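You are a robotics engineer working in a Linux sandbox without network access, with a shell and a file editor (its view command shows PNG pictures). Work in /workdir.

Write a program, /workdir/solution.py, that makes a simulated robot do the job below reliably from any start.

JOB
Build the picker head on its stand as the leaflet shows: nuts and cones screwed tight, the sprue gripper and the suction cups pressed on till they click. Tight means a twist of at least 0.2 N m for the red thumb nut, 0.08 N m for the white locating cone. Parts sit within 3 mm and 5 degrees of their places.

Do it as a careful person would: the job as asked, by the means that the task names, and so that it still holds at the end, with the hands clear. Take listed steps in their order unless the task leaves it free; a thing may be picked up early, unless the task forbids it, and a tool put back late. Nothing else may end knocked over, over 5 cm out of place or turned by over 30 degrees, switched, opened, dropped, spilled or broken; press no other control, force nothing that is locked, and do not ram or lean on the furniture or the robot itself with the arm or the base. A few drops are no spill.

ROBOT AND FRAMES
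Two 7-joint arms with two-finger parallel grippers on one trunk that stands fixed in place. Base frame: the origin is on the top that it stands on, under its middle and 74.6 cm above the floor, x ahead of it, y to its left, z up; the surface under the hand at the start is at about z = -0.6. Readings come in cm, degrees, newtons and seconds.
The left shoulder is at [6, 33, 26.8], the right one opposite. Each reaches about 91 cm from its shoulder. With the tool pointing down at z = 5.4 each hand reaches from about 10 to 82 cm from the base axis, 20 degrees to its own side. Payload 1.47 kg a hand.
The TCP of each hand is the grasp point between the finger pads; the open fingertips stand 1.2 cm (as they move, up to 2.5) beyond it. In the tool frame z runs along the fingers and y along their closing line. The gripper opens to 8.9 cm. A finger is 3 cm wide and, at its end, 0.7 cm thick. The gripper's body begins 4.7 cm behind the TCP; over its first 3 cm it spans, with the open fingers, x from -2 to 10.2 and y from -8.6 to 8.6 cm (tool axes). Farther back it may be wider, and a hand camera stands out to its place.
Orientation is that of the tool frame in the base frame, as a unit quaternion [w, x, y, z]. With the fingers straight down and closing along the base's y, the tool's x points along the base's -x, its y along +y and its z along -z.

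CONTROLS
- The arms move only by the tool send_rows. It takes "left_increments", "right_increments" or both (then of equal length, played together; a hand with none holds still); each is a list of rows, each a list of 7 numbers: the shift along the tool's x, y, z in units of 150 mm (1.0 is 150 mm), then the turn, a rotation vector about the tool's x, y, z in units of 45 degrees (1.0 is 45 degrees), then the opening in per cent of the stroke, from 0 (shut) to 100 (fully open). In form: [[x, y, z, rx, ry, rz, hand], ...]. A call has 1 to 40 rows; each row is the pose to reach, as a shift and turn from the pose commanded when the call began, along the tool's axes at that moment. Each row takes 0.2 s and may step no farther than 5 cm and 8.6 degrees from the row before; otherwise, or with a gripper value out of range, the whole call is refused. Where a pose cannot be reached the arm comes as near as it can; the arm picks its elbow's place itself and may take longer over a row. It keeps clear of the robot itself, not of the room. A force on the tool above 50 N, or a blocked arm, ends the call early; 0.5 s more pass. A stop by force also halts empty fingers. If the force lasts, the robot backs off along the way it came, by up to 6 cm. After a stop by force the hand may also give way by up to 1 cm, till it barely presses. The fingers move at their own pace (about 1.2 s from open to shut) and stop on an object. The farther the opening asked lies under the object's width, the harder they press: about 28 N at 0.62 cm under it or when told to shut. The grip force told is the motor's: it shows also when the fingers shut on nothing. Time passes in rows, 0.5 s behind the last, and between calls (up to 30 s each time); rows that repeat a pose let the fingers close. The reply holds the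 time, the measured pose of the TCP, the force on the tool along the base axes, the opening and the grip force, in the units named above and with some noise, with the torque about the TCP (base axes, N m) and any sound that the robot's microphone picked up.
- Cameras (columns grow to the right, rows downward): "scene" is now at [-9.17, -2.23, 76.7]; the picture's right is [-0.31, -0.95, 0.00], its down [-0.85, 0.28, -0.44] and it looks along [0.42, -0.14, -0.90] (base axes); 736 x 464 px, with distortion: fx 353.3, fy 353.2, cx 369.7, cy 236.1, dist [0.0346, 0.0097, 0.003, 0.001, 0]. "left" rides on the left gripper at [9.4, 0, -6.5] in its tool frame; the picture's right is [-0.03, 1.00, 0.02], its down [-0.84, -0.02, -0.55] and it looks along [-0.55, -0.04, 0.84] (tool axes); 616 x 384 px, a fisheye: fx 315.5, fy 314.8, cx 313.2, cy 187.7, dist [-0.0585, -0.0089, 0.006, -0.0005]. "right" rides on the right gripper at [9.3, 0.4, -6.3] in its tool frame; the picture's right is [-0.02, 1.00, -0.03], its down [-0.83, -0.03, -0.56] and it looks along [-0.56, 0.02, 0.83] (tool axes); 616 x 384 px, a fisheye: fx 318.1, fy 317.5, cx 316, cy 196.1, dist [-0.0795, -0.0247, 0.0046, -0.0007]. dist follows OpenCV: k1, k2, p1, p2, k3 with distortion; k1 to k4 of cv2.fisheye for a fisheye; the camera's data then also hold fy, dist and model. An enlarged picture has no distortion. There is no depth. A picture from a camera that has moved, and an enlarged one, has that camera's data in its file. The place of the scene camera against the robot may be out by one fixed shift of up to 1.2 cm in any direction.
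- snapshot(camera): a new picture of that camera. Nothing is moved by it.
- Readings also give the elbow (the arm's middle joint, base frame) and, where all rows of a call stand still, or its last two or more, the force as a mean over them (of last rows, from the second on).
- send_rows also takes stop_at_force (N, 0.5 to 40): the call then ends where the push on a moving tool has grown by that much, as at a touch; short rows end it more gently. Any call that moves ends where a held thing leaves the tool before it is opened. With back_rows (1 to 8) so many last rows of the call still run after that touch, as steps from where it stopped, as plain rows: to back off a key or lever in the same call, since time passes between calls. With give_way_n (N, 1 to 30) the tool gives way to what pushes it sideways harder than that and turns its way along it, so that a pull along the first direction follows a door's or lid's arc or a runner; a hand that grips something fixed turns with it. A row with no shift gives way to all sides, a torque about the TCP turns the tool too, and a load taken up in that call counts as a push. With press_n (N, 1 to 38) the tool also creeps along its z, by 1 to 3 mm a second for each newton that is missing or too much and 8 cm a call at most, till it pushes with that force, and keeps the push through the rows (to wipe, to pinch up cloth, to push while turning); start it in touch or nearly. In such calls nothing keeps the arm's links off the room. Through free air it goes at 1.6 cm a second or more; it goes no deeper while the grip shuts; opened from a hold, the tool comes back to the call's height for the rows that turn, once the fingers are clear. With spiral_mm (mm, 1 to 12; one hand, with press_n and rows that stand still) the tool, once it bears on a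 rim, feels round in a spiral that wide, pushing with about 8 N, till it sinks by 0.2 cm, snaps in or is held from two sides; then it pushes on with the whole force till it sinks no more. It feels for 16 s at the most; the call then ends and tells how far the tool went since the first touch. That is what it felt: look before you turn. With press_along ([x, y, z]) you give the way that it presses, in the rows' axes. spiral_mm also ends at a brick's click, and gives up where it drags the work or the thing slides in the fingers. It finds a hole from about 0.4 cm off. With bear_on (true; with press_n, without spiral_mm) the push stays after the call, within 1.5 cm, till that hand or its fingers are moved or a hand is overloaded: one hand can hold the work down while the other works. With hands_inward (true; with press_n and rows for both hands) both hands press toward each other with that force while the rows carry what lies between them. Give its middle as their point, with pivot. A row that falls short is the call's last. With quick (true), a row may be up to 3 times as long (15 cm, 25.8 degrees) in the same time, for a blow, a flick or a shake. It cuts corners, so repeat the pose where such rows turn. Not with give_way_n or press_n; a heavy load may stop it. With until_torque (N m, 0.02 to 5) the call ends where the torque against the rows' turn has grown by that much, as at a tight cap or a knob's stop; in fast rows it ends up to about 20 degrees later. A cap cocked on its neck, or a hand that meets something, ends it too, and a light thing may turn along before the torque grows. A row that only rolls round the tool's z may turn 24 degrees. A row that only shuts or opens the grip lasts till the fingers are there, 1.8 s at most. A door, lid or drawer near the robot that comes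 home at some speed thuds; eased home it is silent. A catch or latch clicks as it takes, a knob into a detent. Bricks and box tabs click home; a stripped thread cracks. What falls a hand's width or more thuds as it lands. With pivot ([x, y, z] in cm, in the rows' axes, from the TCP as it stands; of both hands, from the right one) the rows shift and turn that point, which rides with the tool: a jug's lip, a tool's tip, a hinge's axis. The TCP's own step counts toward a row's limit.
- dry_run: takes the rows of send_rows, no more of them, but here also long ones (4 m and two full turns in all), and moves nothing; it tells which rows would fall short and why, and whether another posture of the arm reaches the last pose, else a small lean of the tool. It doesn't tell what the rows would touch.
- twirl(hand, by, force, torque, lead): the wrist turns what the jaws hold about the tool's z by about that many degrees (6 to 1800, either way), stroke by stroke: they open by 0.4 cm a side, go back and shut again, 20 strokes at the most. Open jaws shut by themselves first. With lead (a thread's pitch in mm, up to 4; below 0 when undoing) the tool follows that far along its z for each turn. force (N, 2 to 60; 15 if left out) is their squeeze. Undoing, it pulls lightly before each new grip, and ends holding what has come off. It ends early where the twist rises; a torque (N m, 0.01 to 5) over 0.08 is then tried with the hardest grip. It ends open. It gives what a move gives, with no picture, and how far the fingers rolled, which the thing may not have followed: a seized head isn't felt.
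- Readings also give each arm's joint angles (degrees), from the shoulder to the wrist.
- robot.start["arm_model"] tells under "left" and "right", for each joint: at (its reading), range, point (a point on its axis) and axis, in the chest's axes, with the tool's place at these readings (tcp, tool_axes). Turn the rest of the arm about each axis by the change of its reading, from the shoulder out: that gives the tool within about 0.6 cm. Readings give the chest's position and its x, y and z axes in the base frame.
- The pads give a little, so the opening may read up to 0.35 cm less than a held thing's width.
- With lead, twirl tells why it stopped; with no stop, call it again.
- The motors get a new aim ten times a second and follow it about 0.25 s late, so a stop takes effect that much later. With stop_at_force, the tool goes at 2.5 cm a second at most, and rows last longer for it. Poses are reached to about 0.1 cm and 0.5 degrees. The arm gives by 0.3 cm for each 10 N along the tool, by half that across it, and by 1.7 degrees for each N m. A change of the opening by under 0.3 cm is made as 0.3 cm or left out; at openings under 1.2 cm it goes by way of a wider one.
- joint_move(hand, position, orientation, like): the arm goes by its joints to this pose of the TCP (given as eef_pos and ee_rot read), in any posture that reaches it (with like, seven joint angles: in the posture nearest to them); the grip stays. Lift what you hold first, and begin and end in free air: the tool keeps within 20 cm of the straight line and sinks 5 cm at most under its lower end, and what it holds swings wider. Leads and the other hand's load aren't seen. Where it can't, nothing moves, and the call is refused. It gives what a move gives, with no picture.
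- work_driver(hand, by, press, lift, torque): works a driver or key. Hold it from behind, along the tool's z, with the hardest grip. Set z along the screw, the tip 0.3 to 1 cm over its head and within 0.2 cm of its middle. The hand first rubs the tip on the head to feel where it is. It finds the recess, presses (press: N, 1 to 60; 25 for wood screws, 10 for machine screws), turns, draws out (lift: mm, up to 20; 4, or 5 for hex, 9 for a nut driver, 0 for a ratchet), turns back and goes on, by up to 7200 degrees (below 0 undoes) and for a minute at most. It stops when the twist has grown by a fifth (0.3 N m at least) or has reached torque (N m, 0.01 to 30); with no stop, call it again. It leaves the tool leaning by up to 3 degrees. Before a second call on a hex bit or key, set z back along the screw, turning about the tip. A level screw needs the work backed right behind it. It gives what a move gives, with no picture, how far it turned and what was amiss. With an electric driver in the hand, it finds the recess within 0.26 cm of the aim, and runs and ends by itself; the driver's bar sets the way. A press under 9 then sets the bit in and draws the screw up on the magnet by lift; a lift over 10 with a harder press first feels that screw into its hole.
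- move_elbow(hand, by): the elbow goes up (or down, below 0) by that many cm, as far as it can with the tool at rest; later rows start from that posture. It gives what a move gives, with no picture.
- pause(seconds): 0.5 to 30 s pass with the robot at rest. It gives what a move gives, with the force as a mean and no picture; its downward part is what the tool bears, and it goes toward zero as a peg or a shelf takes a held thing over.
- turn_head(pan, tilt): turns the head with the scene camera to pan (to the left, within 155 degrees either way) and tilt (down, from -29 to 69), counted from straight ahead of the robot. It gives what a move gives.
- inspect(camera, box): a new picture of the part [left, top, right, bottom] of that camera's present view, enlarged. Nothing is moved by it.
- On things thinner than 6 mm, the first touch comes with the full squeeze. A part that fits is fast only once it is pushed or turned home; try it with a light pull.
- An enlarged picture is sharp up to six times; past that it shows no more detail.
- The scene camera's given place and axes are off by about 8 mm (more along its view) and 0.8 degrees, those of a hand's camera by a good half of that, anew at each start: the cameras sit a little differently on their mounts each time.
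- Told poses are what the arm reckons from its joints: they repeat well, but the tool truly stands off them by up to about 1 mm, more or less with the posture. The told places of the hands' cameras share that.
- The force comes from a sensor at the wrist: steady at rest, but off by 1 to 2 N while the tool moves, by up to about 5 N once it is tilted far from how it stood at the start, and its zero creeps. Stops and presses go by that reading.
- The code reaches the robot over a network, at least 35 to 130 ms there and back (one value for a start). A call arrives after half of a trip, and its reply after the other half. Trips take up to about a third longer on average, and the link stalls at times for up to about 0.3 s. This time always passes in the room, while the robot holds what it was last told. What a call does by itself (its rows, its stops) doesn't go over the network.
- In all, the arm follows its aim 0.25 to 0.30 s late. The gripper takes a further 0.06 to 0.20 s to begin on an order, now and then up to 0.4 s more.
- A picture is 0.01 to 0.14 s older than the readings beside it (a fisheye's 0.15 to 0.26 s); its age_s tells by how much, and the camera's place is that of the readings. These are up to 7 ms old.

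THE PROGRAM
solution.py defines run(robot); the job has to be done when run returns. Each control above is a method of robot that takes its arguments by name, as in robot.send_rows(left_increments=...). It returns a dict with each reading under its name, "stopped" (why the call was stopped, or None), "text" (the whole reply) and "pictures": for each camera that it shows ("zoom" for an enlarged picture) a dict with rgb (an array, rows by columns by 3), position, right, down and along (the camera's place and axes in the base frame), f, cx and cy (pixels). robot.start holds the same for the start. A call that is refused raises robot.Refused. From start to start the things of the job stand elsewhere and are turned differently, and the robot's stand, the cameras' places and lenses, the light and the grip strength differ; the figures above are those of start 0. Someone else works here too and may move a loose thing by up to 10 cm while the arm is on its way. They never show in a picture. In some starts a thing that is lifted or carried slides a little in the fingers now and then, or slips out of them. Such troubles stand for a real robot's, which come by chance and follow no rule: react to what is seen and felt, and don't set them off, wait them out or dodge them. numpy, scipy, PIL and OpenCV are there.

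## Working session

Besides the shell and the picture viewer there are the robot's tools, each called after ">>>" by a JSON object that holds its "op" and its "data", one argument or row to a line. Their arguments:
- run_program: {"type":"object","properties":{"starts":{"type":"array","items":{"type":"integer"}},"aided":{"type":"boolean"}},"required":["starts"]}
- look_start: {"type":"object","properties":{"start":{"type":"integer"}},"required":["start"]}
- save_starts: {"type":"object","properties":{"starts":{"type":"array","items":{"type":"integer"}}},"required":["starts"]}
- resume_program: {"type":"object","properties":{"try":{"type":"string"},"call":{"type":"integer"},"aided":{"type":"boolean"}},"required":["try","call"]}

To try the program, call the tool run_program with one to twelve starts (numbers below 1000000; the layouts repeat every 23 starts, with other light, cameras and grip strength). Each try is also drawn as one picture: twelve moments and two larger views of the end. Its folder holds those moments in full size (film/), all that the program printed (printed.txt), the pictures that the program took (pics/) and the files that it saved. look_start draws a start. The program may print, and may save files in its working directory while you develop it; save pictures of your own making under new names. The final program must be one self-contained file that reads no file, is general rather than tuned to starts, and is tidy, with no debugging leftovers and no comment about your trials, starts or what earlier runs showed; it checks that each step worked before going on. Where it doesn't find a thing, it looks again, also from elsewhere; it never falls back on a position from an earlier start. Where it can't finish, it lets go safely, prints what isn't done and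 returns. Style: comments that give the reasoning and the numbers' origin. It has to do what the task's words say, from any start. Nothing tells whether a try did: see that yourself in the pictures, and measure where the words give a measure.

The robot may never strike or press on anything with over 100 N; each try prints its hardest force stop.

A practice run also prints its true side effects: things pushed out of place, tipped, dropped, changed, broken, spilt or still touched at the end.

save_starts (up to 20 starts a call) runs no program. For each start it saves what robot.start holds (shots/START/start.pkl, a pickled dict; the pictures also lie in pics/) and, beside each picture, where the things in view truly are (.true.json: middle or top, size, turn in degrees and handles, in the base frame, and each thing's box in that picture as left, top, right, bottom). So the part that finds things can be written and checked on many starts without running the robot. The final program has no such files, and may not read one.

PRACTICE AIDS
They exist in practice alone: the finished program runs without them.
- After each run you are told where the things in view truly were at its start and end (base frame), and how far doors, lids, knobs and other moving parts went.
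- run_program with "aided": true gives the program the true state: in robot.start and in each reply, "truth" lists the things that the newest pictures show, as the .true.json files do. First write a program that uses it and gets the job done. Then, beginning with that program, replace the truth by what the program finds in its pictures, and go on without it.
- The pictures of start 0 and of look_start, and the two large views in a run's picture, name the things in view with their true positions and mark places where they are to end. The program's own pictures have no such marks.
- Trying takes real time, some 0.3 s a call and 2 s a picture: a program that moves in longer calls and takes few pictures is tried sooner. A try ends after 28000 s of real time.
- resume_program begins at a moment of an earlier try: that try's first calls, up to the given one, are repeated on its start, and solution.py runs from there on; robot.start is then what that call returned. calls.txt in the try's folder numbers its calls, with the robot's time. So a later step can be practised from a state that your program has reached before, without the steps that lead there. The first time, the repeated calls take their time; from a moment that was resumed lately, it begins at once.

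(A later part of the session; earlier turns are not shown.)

```bash
cd /workdir && cat src/h_job.py
```

```text
# ----------------------------------------------------------------- the job

class Hands:
    """The robot's moves and looks, kept clear of the room."""

    def __init__(self, robot):
        self.link = Link(robot)
        self.arms = [Arm(self.link, name) for name in ("left", "right")]
        self.head = Camera()
        self.surveys = 0
        self.room = Room(self.look_along_bench())
        self.planner = Planner(self.room, self.arms)

    def view(self, picture, camera):
        bodies, links = [], []
        for arm in self.arms:
            own = arm.camera is camera
            bodies += [Body(finger_shape(arm.width), arm.pose), *[Body(PALM, arm.pose)] * (not own)]
            links += arm.balls(arm.joints)[:2 if own else 4]
        return View(picture, camera, bodies, np.vstack(links))

    def look(self, arm, point=None, radius=None):
        """A picture lags by up to 0.26 s, so the arm rests first."""
        self.link("pause", seconds=0.5)
        return self.view(arm.picture(point, radius), arm.camera)

    def look_along_bench(self):
        """Before an arm moves, the head finds the bench, and with it the walls."""
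        views = []
        for pan in (-55, 55, 0):
            self.link("turn_head", pan=pan, tilt=60)
            self.link("pause", seconds=0.5)
            picture = self.link("snapshot", camera="scene")["pictures"]["scene"]
            views.append(self.view(picture, self.head))
        self.head.learn_colours(views)
        return find_bench(views)

    def take_route(self, arm, joints, parking=None):
        """To a posture, after the other arm has gone to its `parking`, if that is given. Nothing
        moves unless both have a way. Tells whether they had."""
        other = self.planner.other(arm)
        route = self.planner.route(arm, joints, other.joints if parking is None else parking)
        if route is None or not (parking is None or self.take_route(other, parking)):
            return False
        for stop in route:
            arm.swing(stop)
        return True

    def travel(self, arm, pose, then=()):
        """To a pose; the other arm first makes room for it and for the poses that follow."""
        planner, other = self.planner, self.planner.other(arm)
        postures = [arm.posture(p) for p in (pose, *then)]
        if any(joints is None for joints in postures):
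            raise Trouble(f"the {arm.name} arm can't reach there", look_again=False)
        work = np.vstack([planner.whole_arm(arm, joints) for joints in postures])
        in_the_way = planner.whole_arm(other, other.joints)

        def park_and_go():
            return any(self.take_route(arm, postures[0], parking)
                       for parking in planner.parkings(other, work))

        def step_aside():
            """A hand close to the other arm's shoulder keeps that from turning."""
            return any(self.take_route(arm, joints) for joints in planner.parkings(arm, in_the_way))

        if ball_gap(in_the_way[COLUMN_BALLS:], work) > 6 and self.take_route(arm, postures[0]):
            return
        if not (park_and_go() or (step_aside() and park_and_go())):
            raise NoRoom(f"there is no clear way for the {arm.name} arm", look_again=False)

    def go_to_any(self, arm, poses):
        """To the first of these poses that leaves ample room, where the fingers open wide to be
        out of the picture. Tells whether there was one."""
        obstacles = self.room.obstacles()
        for pose in poses:
            joints = arm.posture(pose)
            if joints is not None and min(
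                    self.planner.gaps(arm, pose, joints, FULL_OPENING, obstacles)) >= AMPLE:
                try:
                    self.travel(arm, pose)
                except Trouble:
                    return False
                if arm.opening < FULL_OPENING:
                    arm.set_opening(FULL_OPENING)
                return True
        return False

    def survey(self):
        """Pictures of the whole bench from 46 cm up, from other places in each round."""
        views, round_ = [], self.surveys
        self.surveys += 1
        for arm in sorted(self.arms, key=lambda arm: abs(arm.pose.p[1])):
            own, shift = [], (0, 17, -15)[round_ % 3]
            stations = [(70, 28), (30, 38), (-15, 33), (-70, 28)]
            if arm.joints[0] < 0:
                stations.reverse()
            for bearing, reach in stations:
                poses = []
                for nearer, yaw in itertools.product((0, 6, 12), np.roll([-90, 90], round_)):
                    # A pitch of 30 degrees points the camera straight down.
                    eye = arm.perch(arm.inward * (bearing + shift), reach - nearer, 46, arm.inward * yaw)
                    poses.append(eye @ Pose(turn(Y, 30)) @ Pose(p=-arm.mount.p))
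                if self.go_to_any(arm, poses):
                    own.append(self.look(arm))
            own = own or [self.look(arm)]
            if arm.camera.white is None:
                arm.camera.learn_colours(own)
            views += own
        return views

    def go_to_see(self, arm, point, yaw, height, pitch):
        """Aim the fingers at a point, from as near to the way asked as there is room for."""
        yaw += heading(point - arm.shoulder) + 180
        return self.go_to_any(arm, [
            Pose(pointing_down(yaw + spin, pitch), point) @ Pose(p=-(height + up) * Z)
            for up in (0, 6, 12) for spin in (0, 20, -20, 40, -40)])

    def look_around(self, point, radius):
        """Close pictures of a place from all sides, by the arm that has it in easier reach."""
        views = []
        for arm in sorted(self.arms, key=lambda arm: abs(level_distance(point, arm.shoulder) - 45)):
            for yaw in (-135, -45, 45, 135):
                if self.go_to_see(arm, point, yaw, 18, -8):
                    views.append(self.look(arm, point, radius))
            if len(views) > 2:
                break
        return views

    def approach(self, reach):
        """To the beginning of a reach's straight way, if the robot agrees to the rest. The hand
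        travels with the narrower of its two openings, which has room at both ends."""
        arm = reach.arm
        if reach.opening < arm.opening and not arm.load:
            arm.set_opening(reach.opening)
        self.travel(arm, reach.hover, [reach.pose])
        if reach.opening > arm.opening and not arm.load:
            arm.set_opening(reach.opening)
        if not arm.can_follow([reach.pose]):
            raise Trouble(f"the {arm.name} arm would come too near itself", look_again=False)

    def back_off(self, arm, back):
        arm.slide(arm.pose.shifted(0.3 * back), 0.7)
        arm.glide(arm.pose.shifted(0.7 * back))

    def rise(self, reach):
        self.back_off(reach.arm, (reach.hover.p[2] - reach.arm.pose.p[2]) * Z)


class Job(Hands):
    def __init__(self, robot):
        super().__init__(robot)
        self.map_is_stale = False

    # Getting to know the bench.

    def prepare(self):
        room, views = self.room, []

        def find_and_measure():
            views.extend(self.survey())
            room.stand, room.leaflet = None, find_leaflet(views, room.bench, 0)
            room.stand = find_stand(views, room.bench, room.fixtures())
            if not room.stand:
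                raise Trouble("the stand is nowhere to be seen")
            # Until the stand is measured, the parts count as clutter, and the bench as level
            # with the robot's feet.
            room.level = 0
            room.map_clutter(views)
            views.extend(self.calibrate())

        for arm in self.arms:
            arm.slide(arm.pose.shifted((TALLEST_THING + 10 - arm.pose.p[2]) * Z))
        if not self.persist(find_and_measure):
            raise Trouble("the stand could not be measured")
        room.map_fixtures(views)
        if any(map(room.lacking, KINDS)):
            self.update_map(views)

    def calibrate(self):
        """Measure the stand and both hand cameras together, from pictures all round it. Pictures
        leave open how far along the tool a camera sits; a touch on the plate settles that."""
        room, outlines, wide = self.room, [], []
        cameras = [arm.camera for arm in self.arms]
        for arm in sorted(self.arms, key=lambda arm: norm(arm.pose.p - room.stand.middle)):
            stand = room.stand
            for yaw, height, pitch in ((-140, 24, 10), (-85, 9, 0), (-20, 27, 20), (20, 12, 0),
                                       (85, 26, 20), (140, 9, 0)):
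                if self.go_to_see(arm, stand.pose.p, yaw, height, pitch):
                    view = self.look(arm, stand.middle, 10.5)
                    stand, outline = sight_stand(view, stand, [0] if outlines else [0, 90])
                    if outline:
                        outlines.append(outline)
                        room.stand = room.stand.at(Pose(stand.pose.R, room.stand.pose.p))
                    if height > 20:
                        wide.append(self.view(arm.picture(), arm.camera))
        if min(sum(o.view.camera is camera for o in outlines) for camera in cameras) < 2:
            raise Trouble("the stand can't be made out from near")
        room.stand = adjust_cameras(outlines, room.stand, cameras)
        room.stand = adjust_cameras(outlines, room.stand, cameras, self.feel_plate())
        room.level = room.stand.pose.p[2] - room.scale * PLATE_HEIGHT
        return wide

    def feel_plate(self):
        """The plate's height, felt with the fingertips on both sides of the socket."""
        opening, obstacles = 3.6, self.room.obstacles([self.room.stand])
        over = self.room.stand.pose.p + (fingertip(opening) + 1.2) * Z
        best = self.planner.cheapest(
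            [(Reach(arm, Pose(pointing_down(yaw), over), HOVER * Z, opening, norm(arm.pose.p - over) / 30),)
             for arm in self.arms for yaw in heading(self.room.stand.pose.R[:, 1]) + np.arange(0, 360, 30)],
            lambda reach: self.planner.price(reach, obstacles))
        if not best:
            raise Trouble("the stand is out of reach")
        reach, arm = best[0], best[0].arm
        self.approach(reach)
        arm.slide(reach.pose, 0.5, stop_at_force=4)
        touched = arm.slide(reach.pose.shifted(-2.4 * Z), 0.15, stop_at_force=3)["stopped"]
        top = arm.pose.p[2] - fingertip(arm.width)
        self.back_off(arm, reach.back + Z)
        return top if touched else None

    def update_map(self, views=()):
        """Find the loose parts; while some are lacking, look again from other places."""
        room, views = self.room, list(views)
        for round_ in range(3):
            if round_ or not views:
                views += self.survey()
            unsure = room.map_parts(views)
            if any(map(room.lacking, KINDS)):
                self.seek_near(room.stand.pose.p, 13)
                for part in unsure:
                    if room.lacking(part.kind):
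                        self.seek_near(part.middle, part.radius + 6)
            if not any(map(room.lacking, KINDS)):
                break
        room.clutter.leave_out(room.loose)
        self.map_is_stale = False

    def seek_near(self, point, radius):
        """Look closely for lacking parts, in any attitude and on top of anything."""
        room, views = self.room, self.look_around(point, radius)
        low, high = ([*(point[:2] + side * radius), room.level + 6 + 6 * side] for side in SIDES)
        for kind in filter(room.lacking, KINDS) if len(views) > 1 else ():
            for place in Haze(views, kind, room.bodies()).peaks(low, high)[:4]:
                if room.lacking(kind) and all(other.distance(place) > 0.3 for other in room.loose):
                    part = Haze(views, kind, room.bodies()).part_at(place, room.scale)
                    if part and part.bottom > room.level - 1:
                        room.loose.append(part.resting_on(max(part.bottom, room.level)))

    # Taking parts and setting them down.

    def locate(self, arm, part):
        """A close look at a loose part, which may also lie otherwise than the map has it."""
        room = self.room
        view = self.look(arm, part.middle, max(part.radius + 2, 5.5))
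        others, span = room.bodies([part]), part.radius + 2.5
        chart = Chart([view], part.middle - span, part.middle + span, 0.15, others)
        by_colour = pick_out(chart, part.kind, room.scale, part.bottom, others)[1]
        fits = [fit for guess in (part, by_colour) if guess
                for fit in fit_resting([view], guess, 1.0, others)]
        # One picture overrules the map on which way a part points only if it does so clearly.
        seen, share = max(fits, key=lambda fit: fit[1] + 0.05 * (fit[0].pose.axis @ part.pose.axis))
        if share < 0.4:
            room.doubted.append(part.middle)
            raise Trouble(f"the {part.kind.name} is not where it was")
        room.loose[room.loose.index(part)] = seen
        return seen

    def pick(self, part, reach, grip):
        arm, room, name = reach.arm, self.room, part.kind.name
        with self.planner.trying(reach):
            self.approach(reach)
            seen = self.locate(arm, part)
            exact, width = replace(reach, pose=grip.pose(seen)), grip.closing(seen)[1]
            change = norm(exact.pose.p - reach.pose.p) + 2 * norm(exact.pose.R - reach.pose.R)
            if (change > 2 or angle_between(seen.pose.axis, part.pose.axis) > 25
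                    or width != grip.closing(part)[1]
                    or (change > 0.12 and self.planner.price(exact, room.obstacles([seen])) == np.inf)):
                raise Trouble(f"the {name} needs another grip", look_again=False)
            arm.glide(exact.hover)
            if arm.slide(exact.pose, 0.5, stop_at_force=4)["stopped"]:
                if norm(arm.pose.p - exact.pose.p) > 0.3:
                    self.back_off(arm, exact.hover.p - arm.pose.p)
                    raise Trouble(f"the fingers met something on the way to the {name}")
                arm.slide(arm.pose.shifted(0.12 * Z))
            arm.set_opening(width - SQUEEZE)
            for _ in range(4):
                if not arm.stay(2)["stopped"]:
                    break
            if not arm.is_gripping() or arm.width > width + 0.4:
                arm.set_opening(reach.opening)
                self.back_off(arm, reach.back)
                raise Trouble(f"the fingers did not get the {name}")
        arm.load = squared(seen.moved(arm.pose.inverse()))
        room.loose.remove(seen)
        self.back_off(arm, reach.back)

    def measure_load(self, arm):
        """See how the part lies in the fingers. They squeeze a cup oval."""
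        tool = arm.pose
        part = arm.load.moved(tool)
        view = self.look(arm, part.middle, 1.15 * part.radius + 0.9)
        arm.check_grip()
        if part.kind is CUP:
            across = unit(np.cross(tool.R[:, 1], part.pose.axis))
            axes = np.c_[across, np.cross(part.pose.axis, across), part.pose.axis]
            part = replace(part, pose=Pose(axes, part.pose.p), shape=Flattened(
                CUP_SHAPE, arm.width / (2 * part.scale * CUP_SHAPE.half[1])))
        arm.load = arm.load.at(tool.inverse() @ fit_held(view, part, tool.R).pose)

    def put_down(self, arm):
        """Set the held part on a roomy spot, upright if the grip allows it."""
        room, name = self.room, arm.load.kind.name
        width = arm.opening + SQUEEZE
        reach = self.planner.putting(arm, arm.load, width, arm.pose.p)
        if not reach:
            raise NoRoom(f"there is no place for the {name}", look_again=False)
        spot = reach.pose(arm.load.middle)
        with self.planner.trying(reach):
            self.approach(reach)
            planned, before = np.degrees(np.arcsin(reach.pose.R[2, 0])), arm.load
            self.measure_load(arm)
            change = levelling(arm.load, planned)[1] - levelling(before, planned)[1]
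            if abs(change) > 10:
                raise Trouble(f"the {name} has swung in the fingers", look_again=False)
            R, fall = reach.pose.R @ turn(Y, change), fall_of(arm.load, width, planned + change)
            part = arm.load.moved(Pose(R))
            pose = Pose(R, [*(spot - part.middle)[:2], room.level + fall - part.bottom])
            arm.glide(pose.shifted(reach.back))
            if not arm.slide(pose.shifted(0.8 * Z), 0.5, stop_at_force=4)["stopped"]:
                arm.slide(pose.shifted(-0.4 * Z * (not fall)), 0.12, stop_at_force=3)
            arm.check_grip()
            if arm.pose.p[2] > pose.p[2] + 1.2:
                self.back_off(arm, reach.back)
                raise Trouble(f"something lies where the {name} was to go")
        part, arm.load = arm.load.moved(arm.pose), None
        room.loose.append(part.settled(room.level))
        arm.set_opening(reach.opening)
        self.back_off(arm, reach.back)

    def move_aside(self, part):
        """Take a part to a roomy spot and, if it lies, stand it up. Tells whether it could."""
        plan = self.planner.moving(part)
        if plan:
            self.pick(part, *plan)
            self.put_down(plan[0].arm)
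        return bool(plan)

    def nudge(self, part):
        """Push a part that no grip fits with the shut fingertips. Tells whether there was a way."""
        plan = self.planner.nudging(part)
        if plan:
            (reach, push), arm = plan, plan[0].arm
            self.planner.shunned.append(reach)
            self.approach(reach)
            if not arm.slide(reach.pose, 0.5, stop_at_force=4)["stopped"]:
                arm.slide(reach.pose.shifted(push), 0.3, stop_at_force=6)
                arm.slide(arm.pose.shifted(-0.3 * unit(push)))
            self.back_off(arm, reach.back)
        return bool(plan)

    def make_ready(self, wanted):
        """Move one of these parts to a roomy spot, or else a part that hems them in. A push comes
        last, when even the narrowest margins leave no grip."""
        in_the_way = [part for part in self.room.loose if part not in wanted and any(
            other.distance(part.skin(1.0), 9).min() < 5 for other in wanted)]
        if not any(self.move_aside(part) for part in wanted + in_the_way):
            if self.room.caution > LEAST_CAUTION or not any(map(self.nudge, wanted)):
                self.room.doubted += [part.middle for part in wanted]
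            raise NoRoom("no part that is needed can be taken")

    def clear_the_stand(self):
        shut_in = list(filter(self.planner.will_be_shut_in, self.room.loose))
        while shut_in:
            self.make_ready(shut_in)
            shut_in = [part for part in shut_in if part in self.room.loose]

    # Mounting.

    def reach_to(self, seat, arms):
        reach = self.planner.mounting(arms, seat)
        if not reach:
            raise NoRoom(f"the {seat.kind.name}'s seat is out of reach")
        return reach

    def go_over(self, seat, arms):
        """Bring the best of these hands over a seat; gives its reach."""
        reach = self.reach_to(seat, arms)
        with self.planner.trying(reach):
            self.approach(reach)
        return reach

    def seat_as_seen(self, view, seat, others=()):
        """A seat by the stand in this very picture, which cancels the arm's error of pose."""
        stand, built = self.room.stand, self.room.built
        if seat.kind is not RAIL:
            stand, built = replace(stand, shape=STAND_WITH_RAILS), built[len(RAIL.seats):]
        seen, share = fit_body([view], stand, [0.12, 0.12, 0.08, 0.05, 0.05, 0.2], [*built, *others])
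        return seat.moved(seen.pose @ stand.pose.inverse()) if share > 0.3 else seat

    def insert(self, arm, seat):
        """Bring the held part onto its seat, as far as it goes without force, and let go."""
        room, kind = self.room, seat.kind
        reach, entry = self.go_over(seat, [arm]), room.scale * kind.entry
        arm.glide(reach.pose.shifted((entry + 2.5) * Z), 1.5)
        self.measure_load(arm)
        if angle_between(arm.load.pose.axis, -Z) > 10:
            raise Trouble(f"the {kind.name} has swung in the fingers", look_again=False)
        held = arm.load.moved(arm.pose)
        target = self.seat_as_seen(self.view(arm.picture(room.stand.middle, 10), arm.camera), seat, [held])
        R = turn_onto(held.pose.axis, Z)
        if not kind.is_round:
            R = turn(Z, wrap(2 * (heading(target.pose.R[:, 0]) - heading(R @ held.pose.R[:, 0]))) / 2) @ R
        home = arm.pose.turned(R, held.pose.p).shifted(target.pose.p - held.pose.p)
        for _ in range(2):       # the second move takes up what the first fell short
            arm.slide(home.shifted((entry + 0.4) * Z), 0.5, stop_at_force=4)
        with self.planner.trying(reach):
            for spiral in (0, 2, 4):
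                if spiral:
                    arm.stay(2, press_n=6, spiral_mm=spiral)
                else:
                    arm.slide(home.shifted(-0.1 * Z), 0.2, stop_at_force=4)
                arm.check_grip()
                if arm.pose.p[2] - home.p[2] < room.scale * SLIDES_TO[kind]:
                    break
            else:
                self.rise(reach)
                raise Trouble(f"the {kind.name} does not go onto its seat", look_again=False)
        arm.load = None
        arm.set_opening(reach.opening)
        self.rise(reach)

    def screw_tight(self, reach, part, is_cocked):
        """Twirl a nut or a cone that stands on its thread; one that has gone tight too high is
        first backed off. Tells whether the twist was reached."""
        arm, (torque, lead) = reach.arm, TIGHT[part.kind]
        if not self.planner.can_twirl(reach):
            raise NoRoom(f"there is no room to turn the {part.kind.name}")
        arm.set_opening(reach.opening)
        pose = Grip(heading(reach.pose.R[:, 1]) - 90).pose(part).shifted(0.1 * Z)
        for _ in range(2):
            arm.check_arrival(arm.slide(pose, 0.5, stop_at_force=5), pose)
        if is_cocked:
            self.link("twirl", hand=arm.name, by=-360, force=30, lead=-lead)
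        for _ in range(6):       # a call ends after a minute; the nut takes five turns
            stopped = self.link("twirl", hand=arm.name, by=1800, force=15, torque=torque,
                                lead=lead)["stopped"] or ""
            if stopped:
                break
        arm.set_opening(reach.opening)
        self.rise(reach)
        slipped_at = re.search(r"about ([\d.]+) N m", stopped)
        return float(slipped_at[1]) > 0.8 * torque if slipped_at else "rose to the torque" in stopped

    def press_home(self, reach, part):
        """Press on a part's top with the shut fingers. A catch takes up to 35 N, and in a grip
        the part would slide from about 22 N on. Tells whether it clicked or bore the full force."""
        arm = reach.arm
        arm.set_opening(0)
        pose = Pose(reach.pose.R, part.point(2 * part.shape.half[2] * Z) + fingertip(0) * Z)
        if not arm.slide(pose.shifted(0.7 * Z), 0.5, stop_at_force=4)["stopped"]:
            arm.slide(pose.shifted(-0.4 * Z), 0.2, stop_at_force=4)
        is_on_top = arm.pose.p[2] < pose.p[2] + 0.6
        is_home = is_on_top and arm.bear_down(41)
        self.rise(reach)
        return is_home

    def inspect_seat(self, arm, seat):
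        """The part as it stands on a seat and its height over it; None twice if there is none."""
        room = self.room
        arm.set_opening(6)
        view = self.look(arm, (room.stand.middle + seat.middle) / 2, 10)
        seat = self.seat_as_seen(view, seat, [seat])
        if seat.kind is not RAIL:
            view = self.view(arm.picture(seat.middle + Z, seat.radius + 1.5), arm.camera)
        others = room.fixtures()
        guesses = [seat.shifted(up * Z) for up in spaced(0, room.scale * seat.kind.entry, 0.1)]
        # From one picture, higher looks much like farther; so it is sought off its axis only last.
        for aside, tilt in ((0.04, 0.7), (0.3, 4)):
            part = search_body([view], guesses, aside, 0.04, others)
            part, share = fit_body([view], part, [0.1, 0.1, 0.3, tilt, tilt, tilt], others,
                                   reach=0.04 + aside)
            if share > 0.4:
                return part, part.pose.p[2] - seat.pose.p[2]
        return None, None

    def recover(self, trouble):
        """Note what a mishap may have changed, and lift a hand that is left close to something."""
        print(f"Trying again: {trouble}.")
        self.map_is_stale |= trouble.look_again
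        if isinstance(trouble, NoRoom):
            self.room.caution = max(round(self.room.caution - 0.3, 1), LEAST_CAUTION)
        for arm in self.arms:
            hand = np.vstack(self.planner.hand(arm.pose, arm.opening))
            height = self.room.floor_gap(hand)
            if height < 3 or (height < 12 and self.room.gap(hand, self.room.obstacles()) < 0.5):
                arm.slide(arm.pose.shifted(5 * Z), 0.5, stop_at_force=10)

    def fetch(self, seat):
        """Take up a part for a seat, if need be after setting it upright or into the open.
        Whatever has fallen onto the work comes first."""
        room = self.room
        if self.map_is_stale:
            self.update_map()
        for _ in range(5):
            wanted = list(filter(room.lies_on_the_work, room.loose))
            if not wanted:
                if not room.built:
                    self.clear_the_stand()
                self.reach_to(seat, self.arms)
                wanted = [part for part in room.loose if part.kind is seat.kind]
            if plan := self.planner.direct(seat, wanted):
                self.pick(*plan)
                return plan[1].arm
            self.make_ready(wanted)
        raise Trouble(f"no {seat.kind.name} could be made ready")

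    def empty_the_hands(self):
        for arm in self.arms:
            if arm.load:
                self.put_down(arm)

    def fill(self, seat):
        """Put a part on a seat and fasten it. Each round does the one thing that is next by what
        has been seen, so that the work goes on from wherever a mishap has left it."""
        room, kind, clicks = self.room, seat.kind, self.link.clicks
        may_be_there = False
        borne = 0                # how often the part there has borne the whole twist or push
        for _ in range(30):
            try:
                self.empty_the_hands()
                if not may_be_there:
                    arm = self.fetch(seat)
                    may_be_there, borne, clicks = True, 0, self.link.clicks
                    self.insert(arm, seat)
                reach = self.go_over(seat, self.arms)
                part, height = self.inspect_seat(reach.arm, seat)
                if kind in CLICKING:
                    is_fast = self.link.clicks > clicks or borne > 1
                else:
                    is_fast = borne > 0 or kind not in TIGHT
                if not part:
                    may_be_there = False
                    self.map_is_stale |= room.lacking(kind) > 0
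                # The job allows 3 mm. What stops a little higher again and again was misjudged.
                elif is_fast and height < 0.28 + 0.1 * max(borne - 1, 0):
                    return
                elif height > room.scale * SLIDES_TO[kind] + 0.25 or kind in (RAIL, STEM):
                    room.loose.append(part)          # it has caught, and is taken up anew
                    may_be_there = False
                elif kind in TIGHT:
                    borne += self.screw_tight(reach, part, is_cocked=borne > 0)
                else:
                    borne += self.press_home(reach, part)
            except Trouble as trouble:
                self.recover(trouble)
                may_be_there |= not any(part.kind is kind for part in room.loose)
        raise Trouble(f"no {kind.name} could be mounted")

    def build(self):
        self.prepare()
        for kind in KINDS:
            for _ in kind.seats:
                seat = self.room.next_seat(kind)
                self.fill(seat)
                self.room.built.append(seat)
                self.room.caution = 1.0

    def withdraw(self):
        """Set down what is still held, and take the hands well away from the work."""
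        self.persist(self.empty_the_hands)
        for arm in self.arms:
            if arm.load:         # there is no way to a good spot: straight down, till it bears
                above = arm.pose
                arm.slide(above.shifted(-above.p[2] * Z), 0.5, stop_at_force=3)
                arm.load = None
                arm.set_opening(arm.width + 1.4)
                arm.slide(above)
            if arm.pose.p[2] < 25:
                self.go_to_any(arm, [arm.pose.shifted(up * Z) for up in (12, 6)])

    def persist(self, step):
        """Do a step, with two more tries after a mishap. Tells whether it went through."""
        for _ in range(3):
            try:
                step()
                return True
            except Trouble as trouble:
                self.recover(trouble)
        return False


def run(robot):
    job = Job(robot)
    try:
        job.build()
        print("The picker head is built.")
    except Trouble as trouble:
        names = [kind.name for kind in KINDS for _ in kind.seats][len(job.room.built):]
        print(f"Giving up: {trouble}. Not mounted: {', '.join(names)}.")
    job.persist(job.withdraw)
```

```bash
cd /workdir && cat src/a_geometry.py src/b_shapes.py
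```

```text
import copy
import heapq
import itertools
import re
from contextlib import contextmanager
from dataclasses import dataclass, replace
from functools import cached_property, lru_cache

import cv2
import numpy as np
from scipy import ndimage
from scipy.spatial.distance import cdist
from scipy.spatial.transform import Rotation

# ---------------------------------------------------------------- geometry

X, Y, Z = np.eye(3)
norm = np.linalg.norm


def unit(v):
    return v / np.maximum(norm(v, axis=-1, keepdims=True), 1e-12)


def turn(axis, degrees):
    """Rotation matrix about a unit axis."""
    return cv2.Rodrigues(np.asarray(axis, float) * np.radians(degrees))[0]


def turn_vector(R):
    """Rotation vector of a matrix, in degrees."""
    return Rotation.from_matrix(R).as_rotvec(degrees=True)


def angle_between(a, b):
    return np.degrees(np.arctan2(norm(np.cross(a, b)), np.dot(a, b)))


def turn_onto(a, b):
    """The smallest rotation that takes direction a to direction b."""
    return turn(unit(np.cross(a, b)), angle_between(a, b))


def heading(v):
    return np.degrees(np.arctan2(v[1], v[0]))


def toward(degrees):
    return turn(Z, degrees) @ X


def level_distance(a, b):
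    return norm((a - b)[..., :2], axis=-1)


def wrap(degrees):
    return (degrees + 180) % 360 - 180


def pointing_down(yaw, pitch=0, roll=0):
    """Tool axes with the fingers down; a positive pitch lifts the camera's side."""
    return turn(Z, yaw) @ np.diag([-1.0, 1, -1]) @ turn(Y, pitch) @ turn(X, roll)


class Pose:
    """A rigid placement: axes R and origin p."""

    def __init__(self, R=np.eye(3), p=(0, 0, 0)):
        self.R, self.p = np.array(R, float), np.array(p, float)

    def __matmul__(self, other):
        return Pose(self.R @ other.R, self.R @ other.p + self.p)

    def __call__(self, points):
        return np.asarray(points) @ self.R.T + self.p

    def local(self, points):
        return (np.asarray(points) - self.p) @ self.R

    def inverse(self):
        return Pose(self.R.T, -self.p @ self.R)

    def shifted(self, by):
        return Pose(self.R, self.p + by)

    def turned(self, R, about):
        return Pose(R @ self.R, R @ (self.p - about) + about)

    def nudged(self, step, about=None):
        """Turned by step[3:6] (degrees) about a point, then shifted by step[:3]."""
        about = self.p if about is None else about
        return self.turned(turn(step[3:6], 1), about).shifted(step[:3])

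    def towards(self, other, share):
        step = np.r_[other.p - self.p, turn_vector(other.R @ self.R.T)]
        return self.nudged(step * share)

    @property
    def axis(self):
        return self.R[:, 2]


# ------------------------------------------------------------------ shapes
# Each piece gives points and tangents on the edges that an eye may see. Solid
# pieces also give a signed distance and points on their skin, which serve for
# hiding and for clearance.

def lattice(*steps):
    """All combinations of the given coordinates, along a last axis."""
    return np.stack(np.meshgrid(*steps, indexing="ij"), -1).astype(float)


def spaced(a, b, spacing):
    """Even steps from a to b, both included, no longer than `spacing`."""
    return np.linspace(a, b, int(np.ceil(norm(np.subtract(b, a)) / spacing)) + 1)


def line_samples(a, b, count):
    a, b = np.asarray(a, float), np.asarray(b, float)
    share = (np.arange(count)[:, None] + 1) / (count + 1)
    return a + share * (b - a), np.tile(unit(b - a), (count, 1))


def ring_samples(centre, radius, count):
    a = np.arange(count) * 2 * np.pi / count
    out = np.c_[np.cos(a), np.sin(a), 0 * a]
    return centre + radius * out, np.cross(Z, out)


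class Box:
    def __init__(self, size_x, size_y, z0, z1, at=(0, 0), counts=(12, 12, 12)):
        self.middle = np.array([*at, (z0 + z1) / 2])
        self.half = np.array([size_x, size_y, z1 - z0]) / 2
        self.counts = counts

    def distance(self, points):
        d = abs(points - self.middle) - self.half
        return norm(np.maximum(d, 0), axis=-1) + np.minimum(d.max(-1), 0)

    def skin(self, spacing):
        points = lattice(*(spaced(-h, h, spacing) for h in self.half))
        return self.middle + points[(abs(points) > self.half - 1e-6).any(-1)]

    def edges(self, eye):
        for k, signs in itertools.product(range(3), itertools.product((-1, 1), repeat=2)):
            ends = [self.middle + self.half * np.insert(signs, k, end) for end in (-1, 1)]
            yield line_samples(*ends, self.counts[k])


class Lathe:
    """A solid turned about z from a profile of (radius, z) corners."""

    def __init__(self, profile, at=(0, 0), count=36, rims=None):
        self.r, self.z = np.array(profile, float).T
        self.at, self.count = np.array([*at, 0.0]), count
        self.rims = range(len(profile)) if rims is None else rims
        self.middle = self.at + Z * (self.z[0] + self.z[-1]) / 2
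        self.half = np.array([self.r.max(), self.r.max(), np.ptp(self.z) / 2])

    def distance(self, points):
        r = np.hypot(points[..., 0] - self.at[0], points[..., 1] - self.at[1])
        z = points[..., 2]
        corner_r, corner_z = np.r_[0, self.r, 0], np.r_[self.z[0], self.z, self.z[-1]]
        run, rise = np.diff(corner_r), np.diff(corner_z)
        dr, dz = r[..., None] - corner_r[:-1], z[..., None] - corner_z[:-1]
        share = np.clip((dr * run + dz * rise) / (run ** 2 + rise ** 2), 0, 1)
        gap = np.hypot(dr - share * run, dz - share * rise).min(-1)
        return np.where(r < np.interp(z, self.z, self.r, left=-1, right=-1), -gap, gap)

    def skin(self, spacing):
        corners = np.c_[np.r_[0, self.r, 0], np.r_[self.z[0], self.z, self.z[-1]]]
        profile = np.vstack([spaced(a, b, spacing)[1:] for a, b in zip(corners, corners[1:])])
        return np.vstack([ring_samples(self.at + Z * z, r, int(2 * np.pi * r / spacing) + 1)[0]
                          for r, z in profile])

    def edges(self, eye):
        for i in self.rims:
            yield ring_samples(self.at + Z * self.z[i], self.r[i], self.count)
        eye = eye - self.at
        for r0, z0, r1, z1 in zip(self.r, self.z, self.r[1:], self.z[1:]):
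            if z1 - z0 < 0.25:
                continue
            # A cone's outline runs where the line of sight grazes it.
            cosine = (r0 + (r1 - r0) * (eye[2] - z0) / (z1 - z0)) / max(norm(eye[:2]), 1e-6)
            for side in (-1, 1) if abs(cosine) < 0.9 else ():
                a = np.arctan2(eye[1], eye[0]) + side * np.arccos(cosine)
                out = np.array([np.cos(a), np.sin(a), 0])
                yield line_samples(self.at + r0 * out + z0 * Z, self.at + r1 * out + z1 * Z,
                                   self.count // (3 if z1 - z0 > 0.73 else 8))


class Tent:
    """A folded card that stands with its ridge along x."""

    def __init__(self, width, depth, height):
        self.middle, self.half = Z * height / 2, np.array([width, depth, height]) / 2
        self.normal = unit(np.array([0, height, depth / 2]))
        self.faces = [np.array([[-1, s, -1], [1, s, -1], [1, 0, 1], [-1, 0, 1]]) * self.half
                      + self.middle for s in (-1, 1)]

    def distance(self, points):
        over_face = abs(points) @ self.normal - self.normal[1] * self.half[1]
        return np.maximum(over_face, (abs(points - self.middle) - self.half).max(-1))

    def skin(self, spacing):
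        return np.vstack([spaced(low, high, spacing) for a, b, c, d in self.faces
                          for low, high in zip(spaced(a, b, spacing), spaced(d, c, spacing))])

    def edges(self, eye):
        for corners, k in itertools.product(self.faces, range(3)):
            yield line_samples(corners[k - 1], corners[k], 30)


class Hole:
    """The rim of a bore along z."""

    def __init__(self, centre, radius, count=24):
        self.rim = ring_samples(np.array(centre, float), radius, count)

    def edges(self, eye):
        yield self.rim


class Pocket:
    """The rim of a rectangular recess about the z axis."""

    def __init__(self, size_x, size_y, z):
        self.corners = np.array([[-1, -1, 1], [1, -1, 1], [1, 1, 1], [-1, 1, 1]]) * [
            size_x / 2, size_y / 2, z]

    def edges(self, eye):
        for k in range(4):
            yield line_samples(self.corners[k - 1], self.corners[k], 10)


class Shape:
    def __init__(self, solids, marks=()):
        self.solids, self.marks, self.pieces = solids, marks, [*solids, *marks]
        low = np.min([s.middle - s.half for s in solids], 0)
        high = np.max([s.middle + s.half for s in solids], 0)
        self.middle, self.half = (low + high) / 2, (high - low) / 2

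    def distance(self, points, within=3.0):
        """Signed distance, cut off at `within` so that far points cost little."""
        gap = np.full(points.shape[:-1], float(within))
        near = (abs(points - self.middle) < self.half + within).all(-1)
        if near.any():
            points, least = points[near], gap[near]
            for solid in self.solids:
                close = (abs(points - solid.middle) < solid.half + within).all(-1)
                if close.any():
                    least[close] = np.minimum(least[close], solid.distance(points[close]))
            gap[near] = least
        return gap

    @lru_cache(maxsize=None)
    def skin(self, spacing):
        return np.vstack([solid.skin(spacing) for solid in self.solids])

    def edges(self, eye):
        points, tangents = zip(*(edge for piece in self.pieces for edge in piece.edges(eye)))
        return np.vstack(points), np.vstack(tangents)


class Flattened(Shape):
    """A soft shape, pressed together along its y."""

    def __init__(self, shape, ratio):
        super().__init__(shape.solids)
        self.ratio = np.array([1, ratio, 1])

    def distance(self, points, within=3.0):
        return super().distance(points / self.ratio, within)

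    def edges(self, eye):
        points, tangents = super().edges(eye / self.ratio)
        return points * self.ratio, unit(tangents * self.ratio)


@dataclass(eq=False)
class Body:
    """A shape at a place, in this start's size."""
    shape: Shape
    pose: Pose
    scale: float = 1.0

    @cached_property
    def middle(self):
        return self.point(self.shape.middle)

    @cached_property
    def radius(self):
        return self.scale * norm(self.shape.half)

    def point(self, local):
        return self.pose(self.scale * np.asarray(local, float))

    def at(self, pose):
        return replace(self, pose=pose)

    def shifted(self, by):
        return self.at(self.pose.shifted(by))

    def moved(self, by):
        return self.at(by @ self.pose)

    def spun(self, degrees, axis=Z):
        return self.at(self.pose.turned(turn(axis, degrees), self.middle))

    def skin(self, spacing):
        return self.point(self.shape.skin(spacing))

    def resting_on(self, level):
        return self.shifted(Z * (level - self.skin(0.4)[:, 2].min()))

    def distance(self, points, within=3.0):
        local = self.pose.local(points) / self.scale
        return self.scale * self.shape.distance(local, within / self.scale)

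    def edges(self, eye):
        points, tangents = self.shape.edges(self.pose.local(eye) / self.scale)
        return points, tangents @ self.pose.R.T


def in_sight(points, eye, bodies):
    """Which points no body hides from the eye; the rays are probed densely at first."""
    lengths = np.r_[0.04, 0.08, np.arange(0.15, 2, 0.15), np.arange(2, 12, 0.3)]
    to_eye = eye - points
    lengths = np.minimum(lengths, norm(to_eye, axis=1)[:, None])
    probes = points[:, None] + unit(to_eye)[:, None] * lengths[..., None]
    seen = np.ones(len(points), bool)
    for body in bodies:
        if seen.any() and norm(points - body.middle, axis=1).min() < body.radius + 12:
            seen[seen] = body.distance(probes[seen], 0.01).min(1) > -0.006
    return seen
# --------------------------------------------------------------- the parts
# Sizes are in cm, measured from enlarged pictures. The whole kit shares one
# scale factor, which is measured on the stand.

PLATE_HEIGHT = 4.4           # the stand's plate over the bench; its top is the stand's z = 0
RAIL_Y, CONE_X, DOWEL_X, STEM_X = 4.8, 4.4, 3.6, 7.4
STUD_HEIGHT, CONE_STUD_HEIGHT, DOWEL_HEIGHT = 3.95, 1.2, 1.0
SIDES = (-1, 1)


def pin(radius, height, at, count):
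    return Lathe([(radius, 0), (radius, height - 0.09), (radius - 0.09, height)], at, count, [0, 2])


PLATE = Box(11.2, 12.4, -1.4, 0, counts=(30, 30, 3))
STAND = Shape([PLATE,
               *(pin(0.39, STUD_HEIGHT, (0, s * RAIL_Y), 24) for s in SIDES),
               *(pin(0.3, CONE_STUD_HEIGHT, (s * CONE_X, 0), 16) for s in SIDES),
               *(pin(0.295, DOWEL_HEIGHT, (s * DOWEL_X, t * RAIL_Y), 16)
                 for s in SIDES for t in SIDES)],
              [Pocket(2.1, 2.7, 0)])
STAND_FOOT = Shape([Box(12.2, 13.3, -PLATE_HEIGHT, -3.6), Box(11.2, 12.4, -3.6, -1.4)])



def rails_at(*ys, on=None):
    holes = [(0, 0.43), *((s * x, r) for x, r in ((DOWEL_X, 0.325), (STEM_X, 0.53)) for s in SIDES)]
    solids = [Box(17.6, 2.2, 0, 2, (0, y), (30, 6, 4)) for y in ys]
    marks = [Hole((x, y, z), r) for x, r in holes for y in ys for z in (0, 2)]
    return Shape([*on.solids, *solids], [*on.marks, *marks]) if on else Shape(solids, marks)


RAIL_SHAPE, STAND_WITH_RAILS = rails_at(0), rails_at(-RAIL_Y, RAIL_Y, on=STAND)
NUT_SHAPE = Shape([Lathe([(0.8, 0), (0.8, 0.52), (1.26, 0.52), (1.26, 1.6)], count=48, rims=[0, 2, 3])],
                  [Hole((0, 0, z), 0.43, 40) for z in (0, 1.6)])
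CONE_SHAPE = Shape([Lathe([(1, 0), (1, 3.8), (0.8, 3.8), (0.8, 4.8), (0.2, 6.6)], count=48,
                          rims=[0, 1, 4])], [Hole((0, 0, 0), 0.33)])
SPRUE_SHAPE = Shape([Box(2, 2.6, 0, 4.6, counts=(10, 14, 20)),
                     *(Box(0.9, 0.6, 4.6, 7, (0, s * 0.7), (4, 3, 8)) for s in SIDES)])
STEM_SHAPE = Shape([Lathe([(0.5, 0), (0.5, 2.4), (0.85, 2.4), (0.85, 3.74), (0.81, 3.78),
                           (0.35, 3.78), (0.35, 4.5), (0.255, 4.7)], count=40, rims=[0, 2, 4, 5, 7])])
CUP_SHAPE = Shape([Lathe([(0.95, 0), (0.95, 0.9), (1.2, 1.17), (0.97, 1.45), (1.2, 1.75),
                          (0.97, 2.0), (1.3, 2.43)], count=56, rims=[0, 2, 4, 6])])
RACK_SHAPE = Shape([Box(17, 4, 0, 2.8, counts=(30, 8, 4))])
LEAFLET_SHAPE = Shape([Tent(43.5, 20, 27.5)])
TALLEST_THING = 30           # the leaflet at its largest


@dataclass(frozen=True, eq=False)
class Kind:
    """A kind of part. Its z points up as it is mounted; the fingers close along its y."""
    name: str
    shape: Shape
    colour: str
    seats: tuple                 # places of its origin, in the stand's frame
    entry: float                 # its height over the seat where it first meets its mate
    grip_z: float                # the height on it of the middle of the grip
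    tip_z: float                 # and of the fingertips, in a grip from above
    rests: tuple                 # the ways it can lie, as turns from upright; the steadiest first

    @property
    def is_round(self):
        return isinstance(self.shape.solids[0], Lathe)


def corner_seats(z):
    return tuple((s * STEM_X, t * RAIL_Y, z) for s in SIDES for t in SIDES)


UPRIGHT, LYING, UPSIDE_DOWN = (turn(Y, lean) for lean in (0, 90, 180))
RAIL = Kind("rail", RAIL_SHAPE, "pale", tuple((0, s * RAIL_Y, 0) for s in SIDES),
            entry=STUD_HEIGHT, grip_z=1.2, tip_z=0.5, rests=(UPRIGHT, turn(X, 90)))
NUT = Kind("thumb nut", NUT_SHAPE, "red", tuple((0, s * RAIL_Y, 2) for s in SIDES),
           entry=STUD_HEIGHT - 2, grip_z=1.0, tip_z=0.42, rests=(UPRIGHT, LYING, UPSIDE_DOWN))
CONE = Kind("locating cone", CONE_SHAPE, "pale", tuple((s * CONE_X, 0, 0) for s in SIDES),
            entry=CONE_STUD_HEIGHT, grip_z=2.8, tip_z=2.3, rests=(LYING, UPRIGHT))
SPRUE = Kind("sprue gripper", SPRUE_SHAPE, "brass", ((0, 0, -0.9),),
             entry=0.9, grip_z=3.2, tip_z=3.0, rests=(LYING, UPRIGHT, LYING @ turn(Z, 90)))
STEM = Kind("cup stem", STEM_SHAPE, "brass", corner_seats(-0.4),
            entry=2.4, grip_z=3.1, tip_z=2.65, rests=(UPRIGHT, turn(Y, 86)))
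CUP = Kind("suction cup", CUP_SHAPE, "blue", corner_seats(3.4),
           entry=0.9, grip_z=1.4, tip_z=0.5, rests=(UPRIGHT, turn(Y, 85), UPSIDE_DOWN))
KINDS = (RAIL, NUT, CONE, SPRUE, STEM, CUP)          # in the leaflet's order

# The twist asked (N m), half as much again as the job's since the wrist also feels rubbing,
# and the thread's pitch (mm).
TIGHT = {NUT: (0.3, 1.25), CONE: (0.14, 1.0)}
CLICKING = (SPRUE, CUP)
# Lower than this over its seat, a part has found its way: between `entry` and its thread or catch.
SLIDES_TO = {RAIL: 0.35, NUT: 1.15, CONE: 0.75, SPRUE: 0.8, STEM: 0.4, CUP: 0.5}


@dataclass(eq=False)
class Part(Body):
    kind: Kind = None

    @property
    def grip_point(self):
        return self.point(Z * self.kind.grip_z)

    @property
    def size(self):
        return 2 * self.scale * self.shape.half

    @property
    def lean(self):
        return angle_between(self.pose.axis, Z)

    @property
    def spins_freely(self):
        """Whether it stands so straight that the fingers may close on it from any side."""
        return self.kind.is_round and self.size[2] * norm(self.pose.axis[:2]) < 0.8

    @cached_property
    def bottom(self):
        return self.skin(0.4)[:, 2].min()

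    @property
    def upward(self):
        """The direction that will point up once it has come to rest, by the least tipping."""
        spins = [180 - heading(self.pose.R[2])] if self.kind.is_round else [0, 180]
        return max((self.pose.R @ (rest @ turn(Z, spin))[2]
                    for rest in self.kind.rests for spin in spins), key=lambda up: up[2])

    def swung(self, degrees, axis=Z):
        """Turned about the middle of its main piece, the one that bears its colour."""
        about = self.point(self.shape.solids[0].middle)
        return self.at(self.pose.turned(turn(axis, degrees), about))

    def settled(self, level):
        return self.at(self.pose.turned(turn_onto(self.upward, Z), self.middle)).resting_on(level)


# --------------------------------------------------------------- the robot
# Its outline is measured from pictures that each hand took of the rest.

def fixed(*solids, pose=Pose()):
    return Body(Shape(solids), pose)


MAST = [fixed(Lathe([(5.4, -1), (5.4, 5.5), (4, 7.5)]), Box(21.2, 5.4, 7.5, 10.3, (-2.4, 0))),
        fixed(Box(2.4, 2.4, 0, 60), Box(14, 14, 60, 76), pose=Pose(turn(Y, -12), 9 * Z))]
ARM_FOOT = Shape([Box(16.4, 13, -1, 0), Lathe([(6.3, 0), (6.3, 1.2)])])
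ARM_FEET = [Body(ARM_FOOT, Pose(p=(6, 33 * s, 0))) for s in SIDES]
ARM_PLUGS = [fixed(Box(7, 7, 0, 6, (-7.5, 0)), pose=foot.pose) for foot in ARM_FEET]
ROBOT_BASE = [*MAST, *ARM_FEET, *ARM_PLUGS]
# The robot counts the space over its feet as its body, and lets no hand in.
BARRED = [fixed(Box(16.4, 13, 0, 9), pose=foot.pose) for foot in ARM_FEET]

FULL_OPENING = 8.9
SQUEEZE = 1.0                # so far under its width, a hard part gets 28 N and a rubber cup 10 N


def fingertip(opening):
    """The tips ride on 5.5 cm links: 1.2 cm past the TCP when open, 2.5 at most."""
    return np.sqrt(5.5 ** 2 - (opening / 2 - 0.85) ** 2) - 2.97


def finger_shape(opening):
    tip, gap = fingertip(opening), opening / 2
    knuckle = 4.3 + 0.49 * opening + 0.7 * (opening > 1)
    pieces = [(3.1, gap, gap + 0.68, tip - 4, tip),          # pad
              (1.7, gap, gap + 1.25, tip - 4, tip - 1),      # its backing
              (2.9, gap, gap + 1.7, -4.7, tip - 4),          # hinge
              (1.4, gap, (gap + knuckle) / 2 + 0.8, -4.7, tip - 5),
              (1.4, gap, min(knuckle, 8.6), -8.5, tip - 6)]
    return Shape([Box(width, y1 - y0, z0, z1, (0, s * (y0 + y1) / 2))
                  for width, y0, y1, z0, z1 in pieces for s in SIDES])


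PALM = Shape([Box(4.4, 10.2, -7, -4.7, (0.2, 0)), Box(7.6, 10.2, -15, -7, (0.1, 0)),
              Box(2.6, 3.4, -12.1, -8.1, (-4.4, 0)),             # plug
              Box(3.6, 3, -10, -5.9, (9.2, 0.2)),                # camera
              Box(6, 1.6, -14.5, -8.5, (6.6, 0.2))])             # its stalk


def balls(points, radius):
    return np.c_[points, np.full(len(points), radius)]


@lru_cache(maxsize=None)
def hand_balls(opening):
    """Points on the fingers and on the rest of the hand, each with the gap that it must keep.
    The fingers are placed after a close look, so that 1.4 mm will do for them."""
    fingers = finger_shape(min(opening, FULL_OPENING)).solids
    return (np.vstack([balls(solid.skin(0.55), 0.14) for solid in fingers[:4]]),
            np.vstack([*(balls(solid.skin(1.3), 0.6) for solid in fingers[4:]),
                       balls(PALM.skin(1.6), 0.7)]))
```

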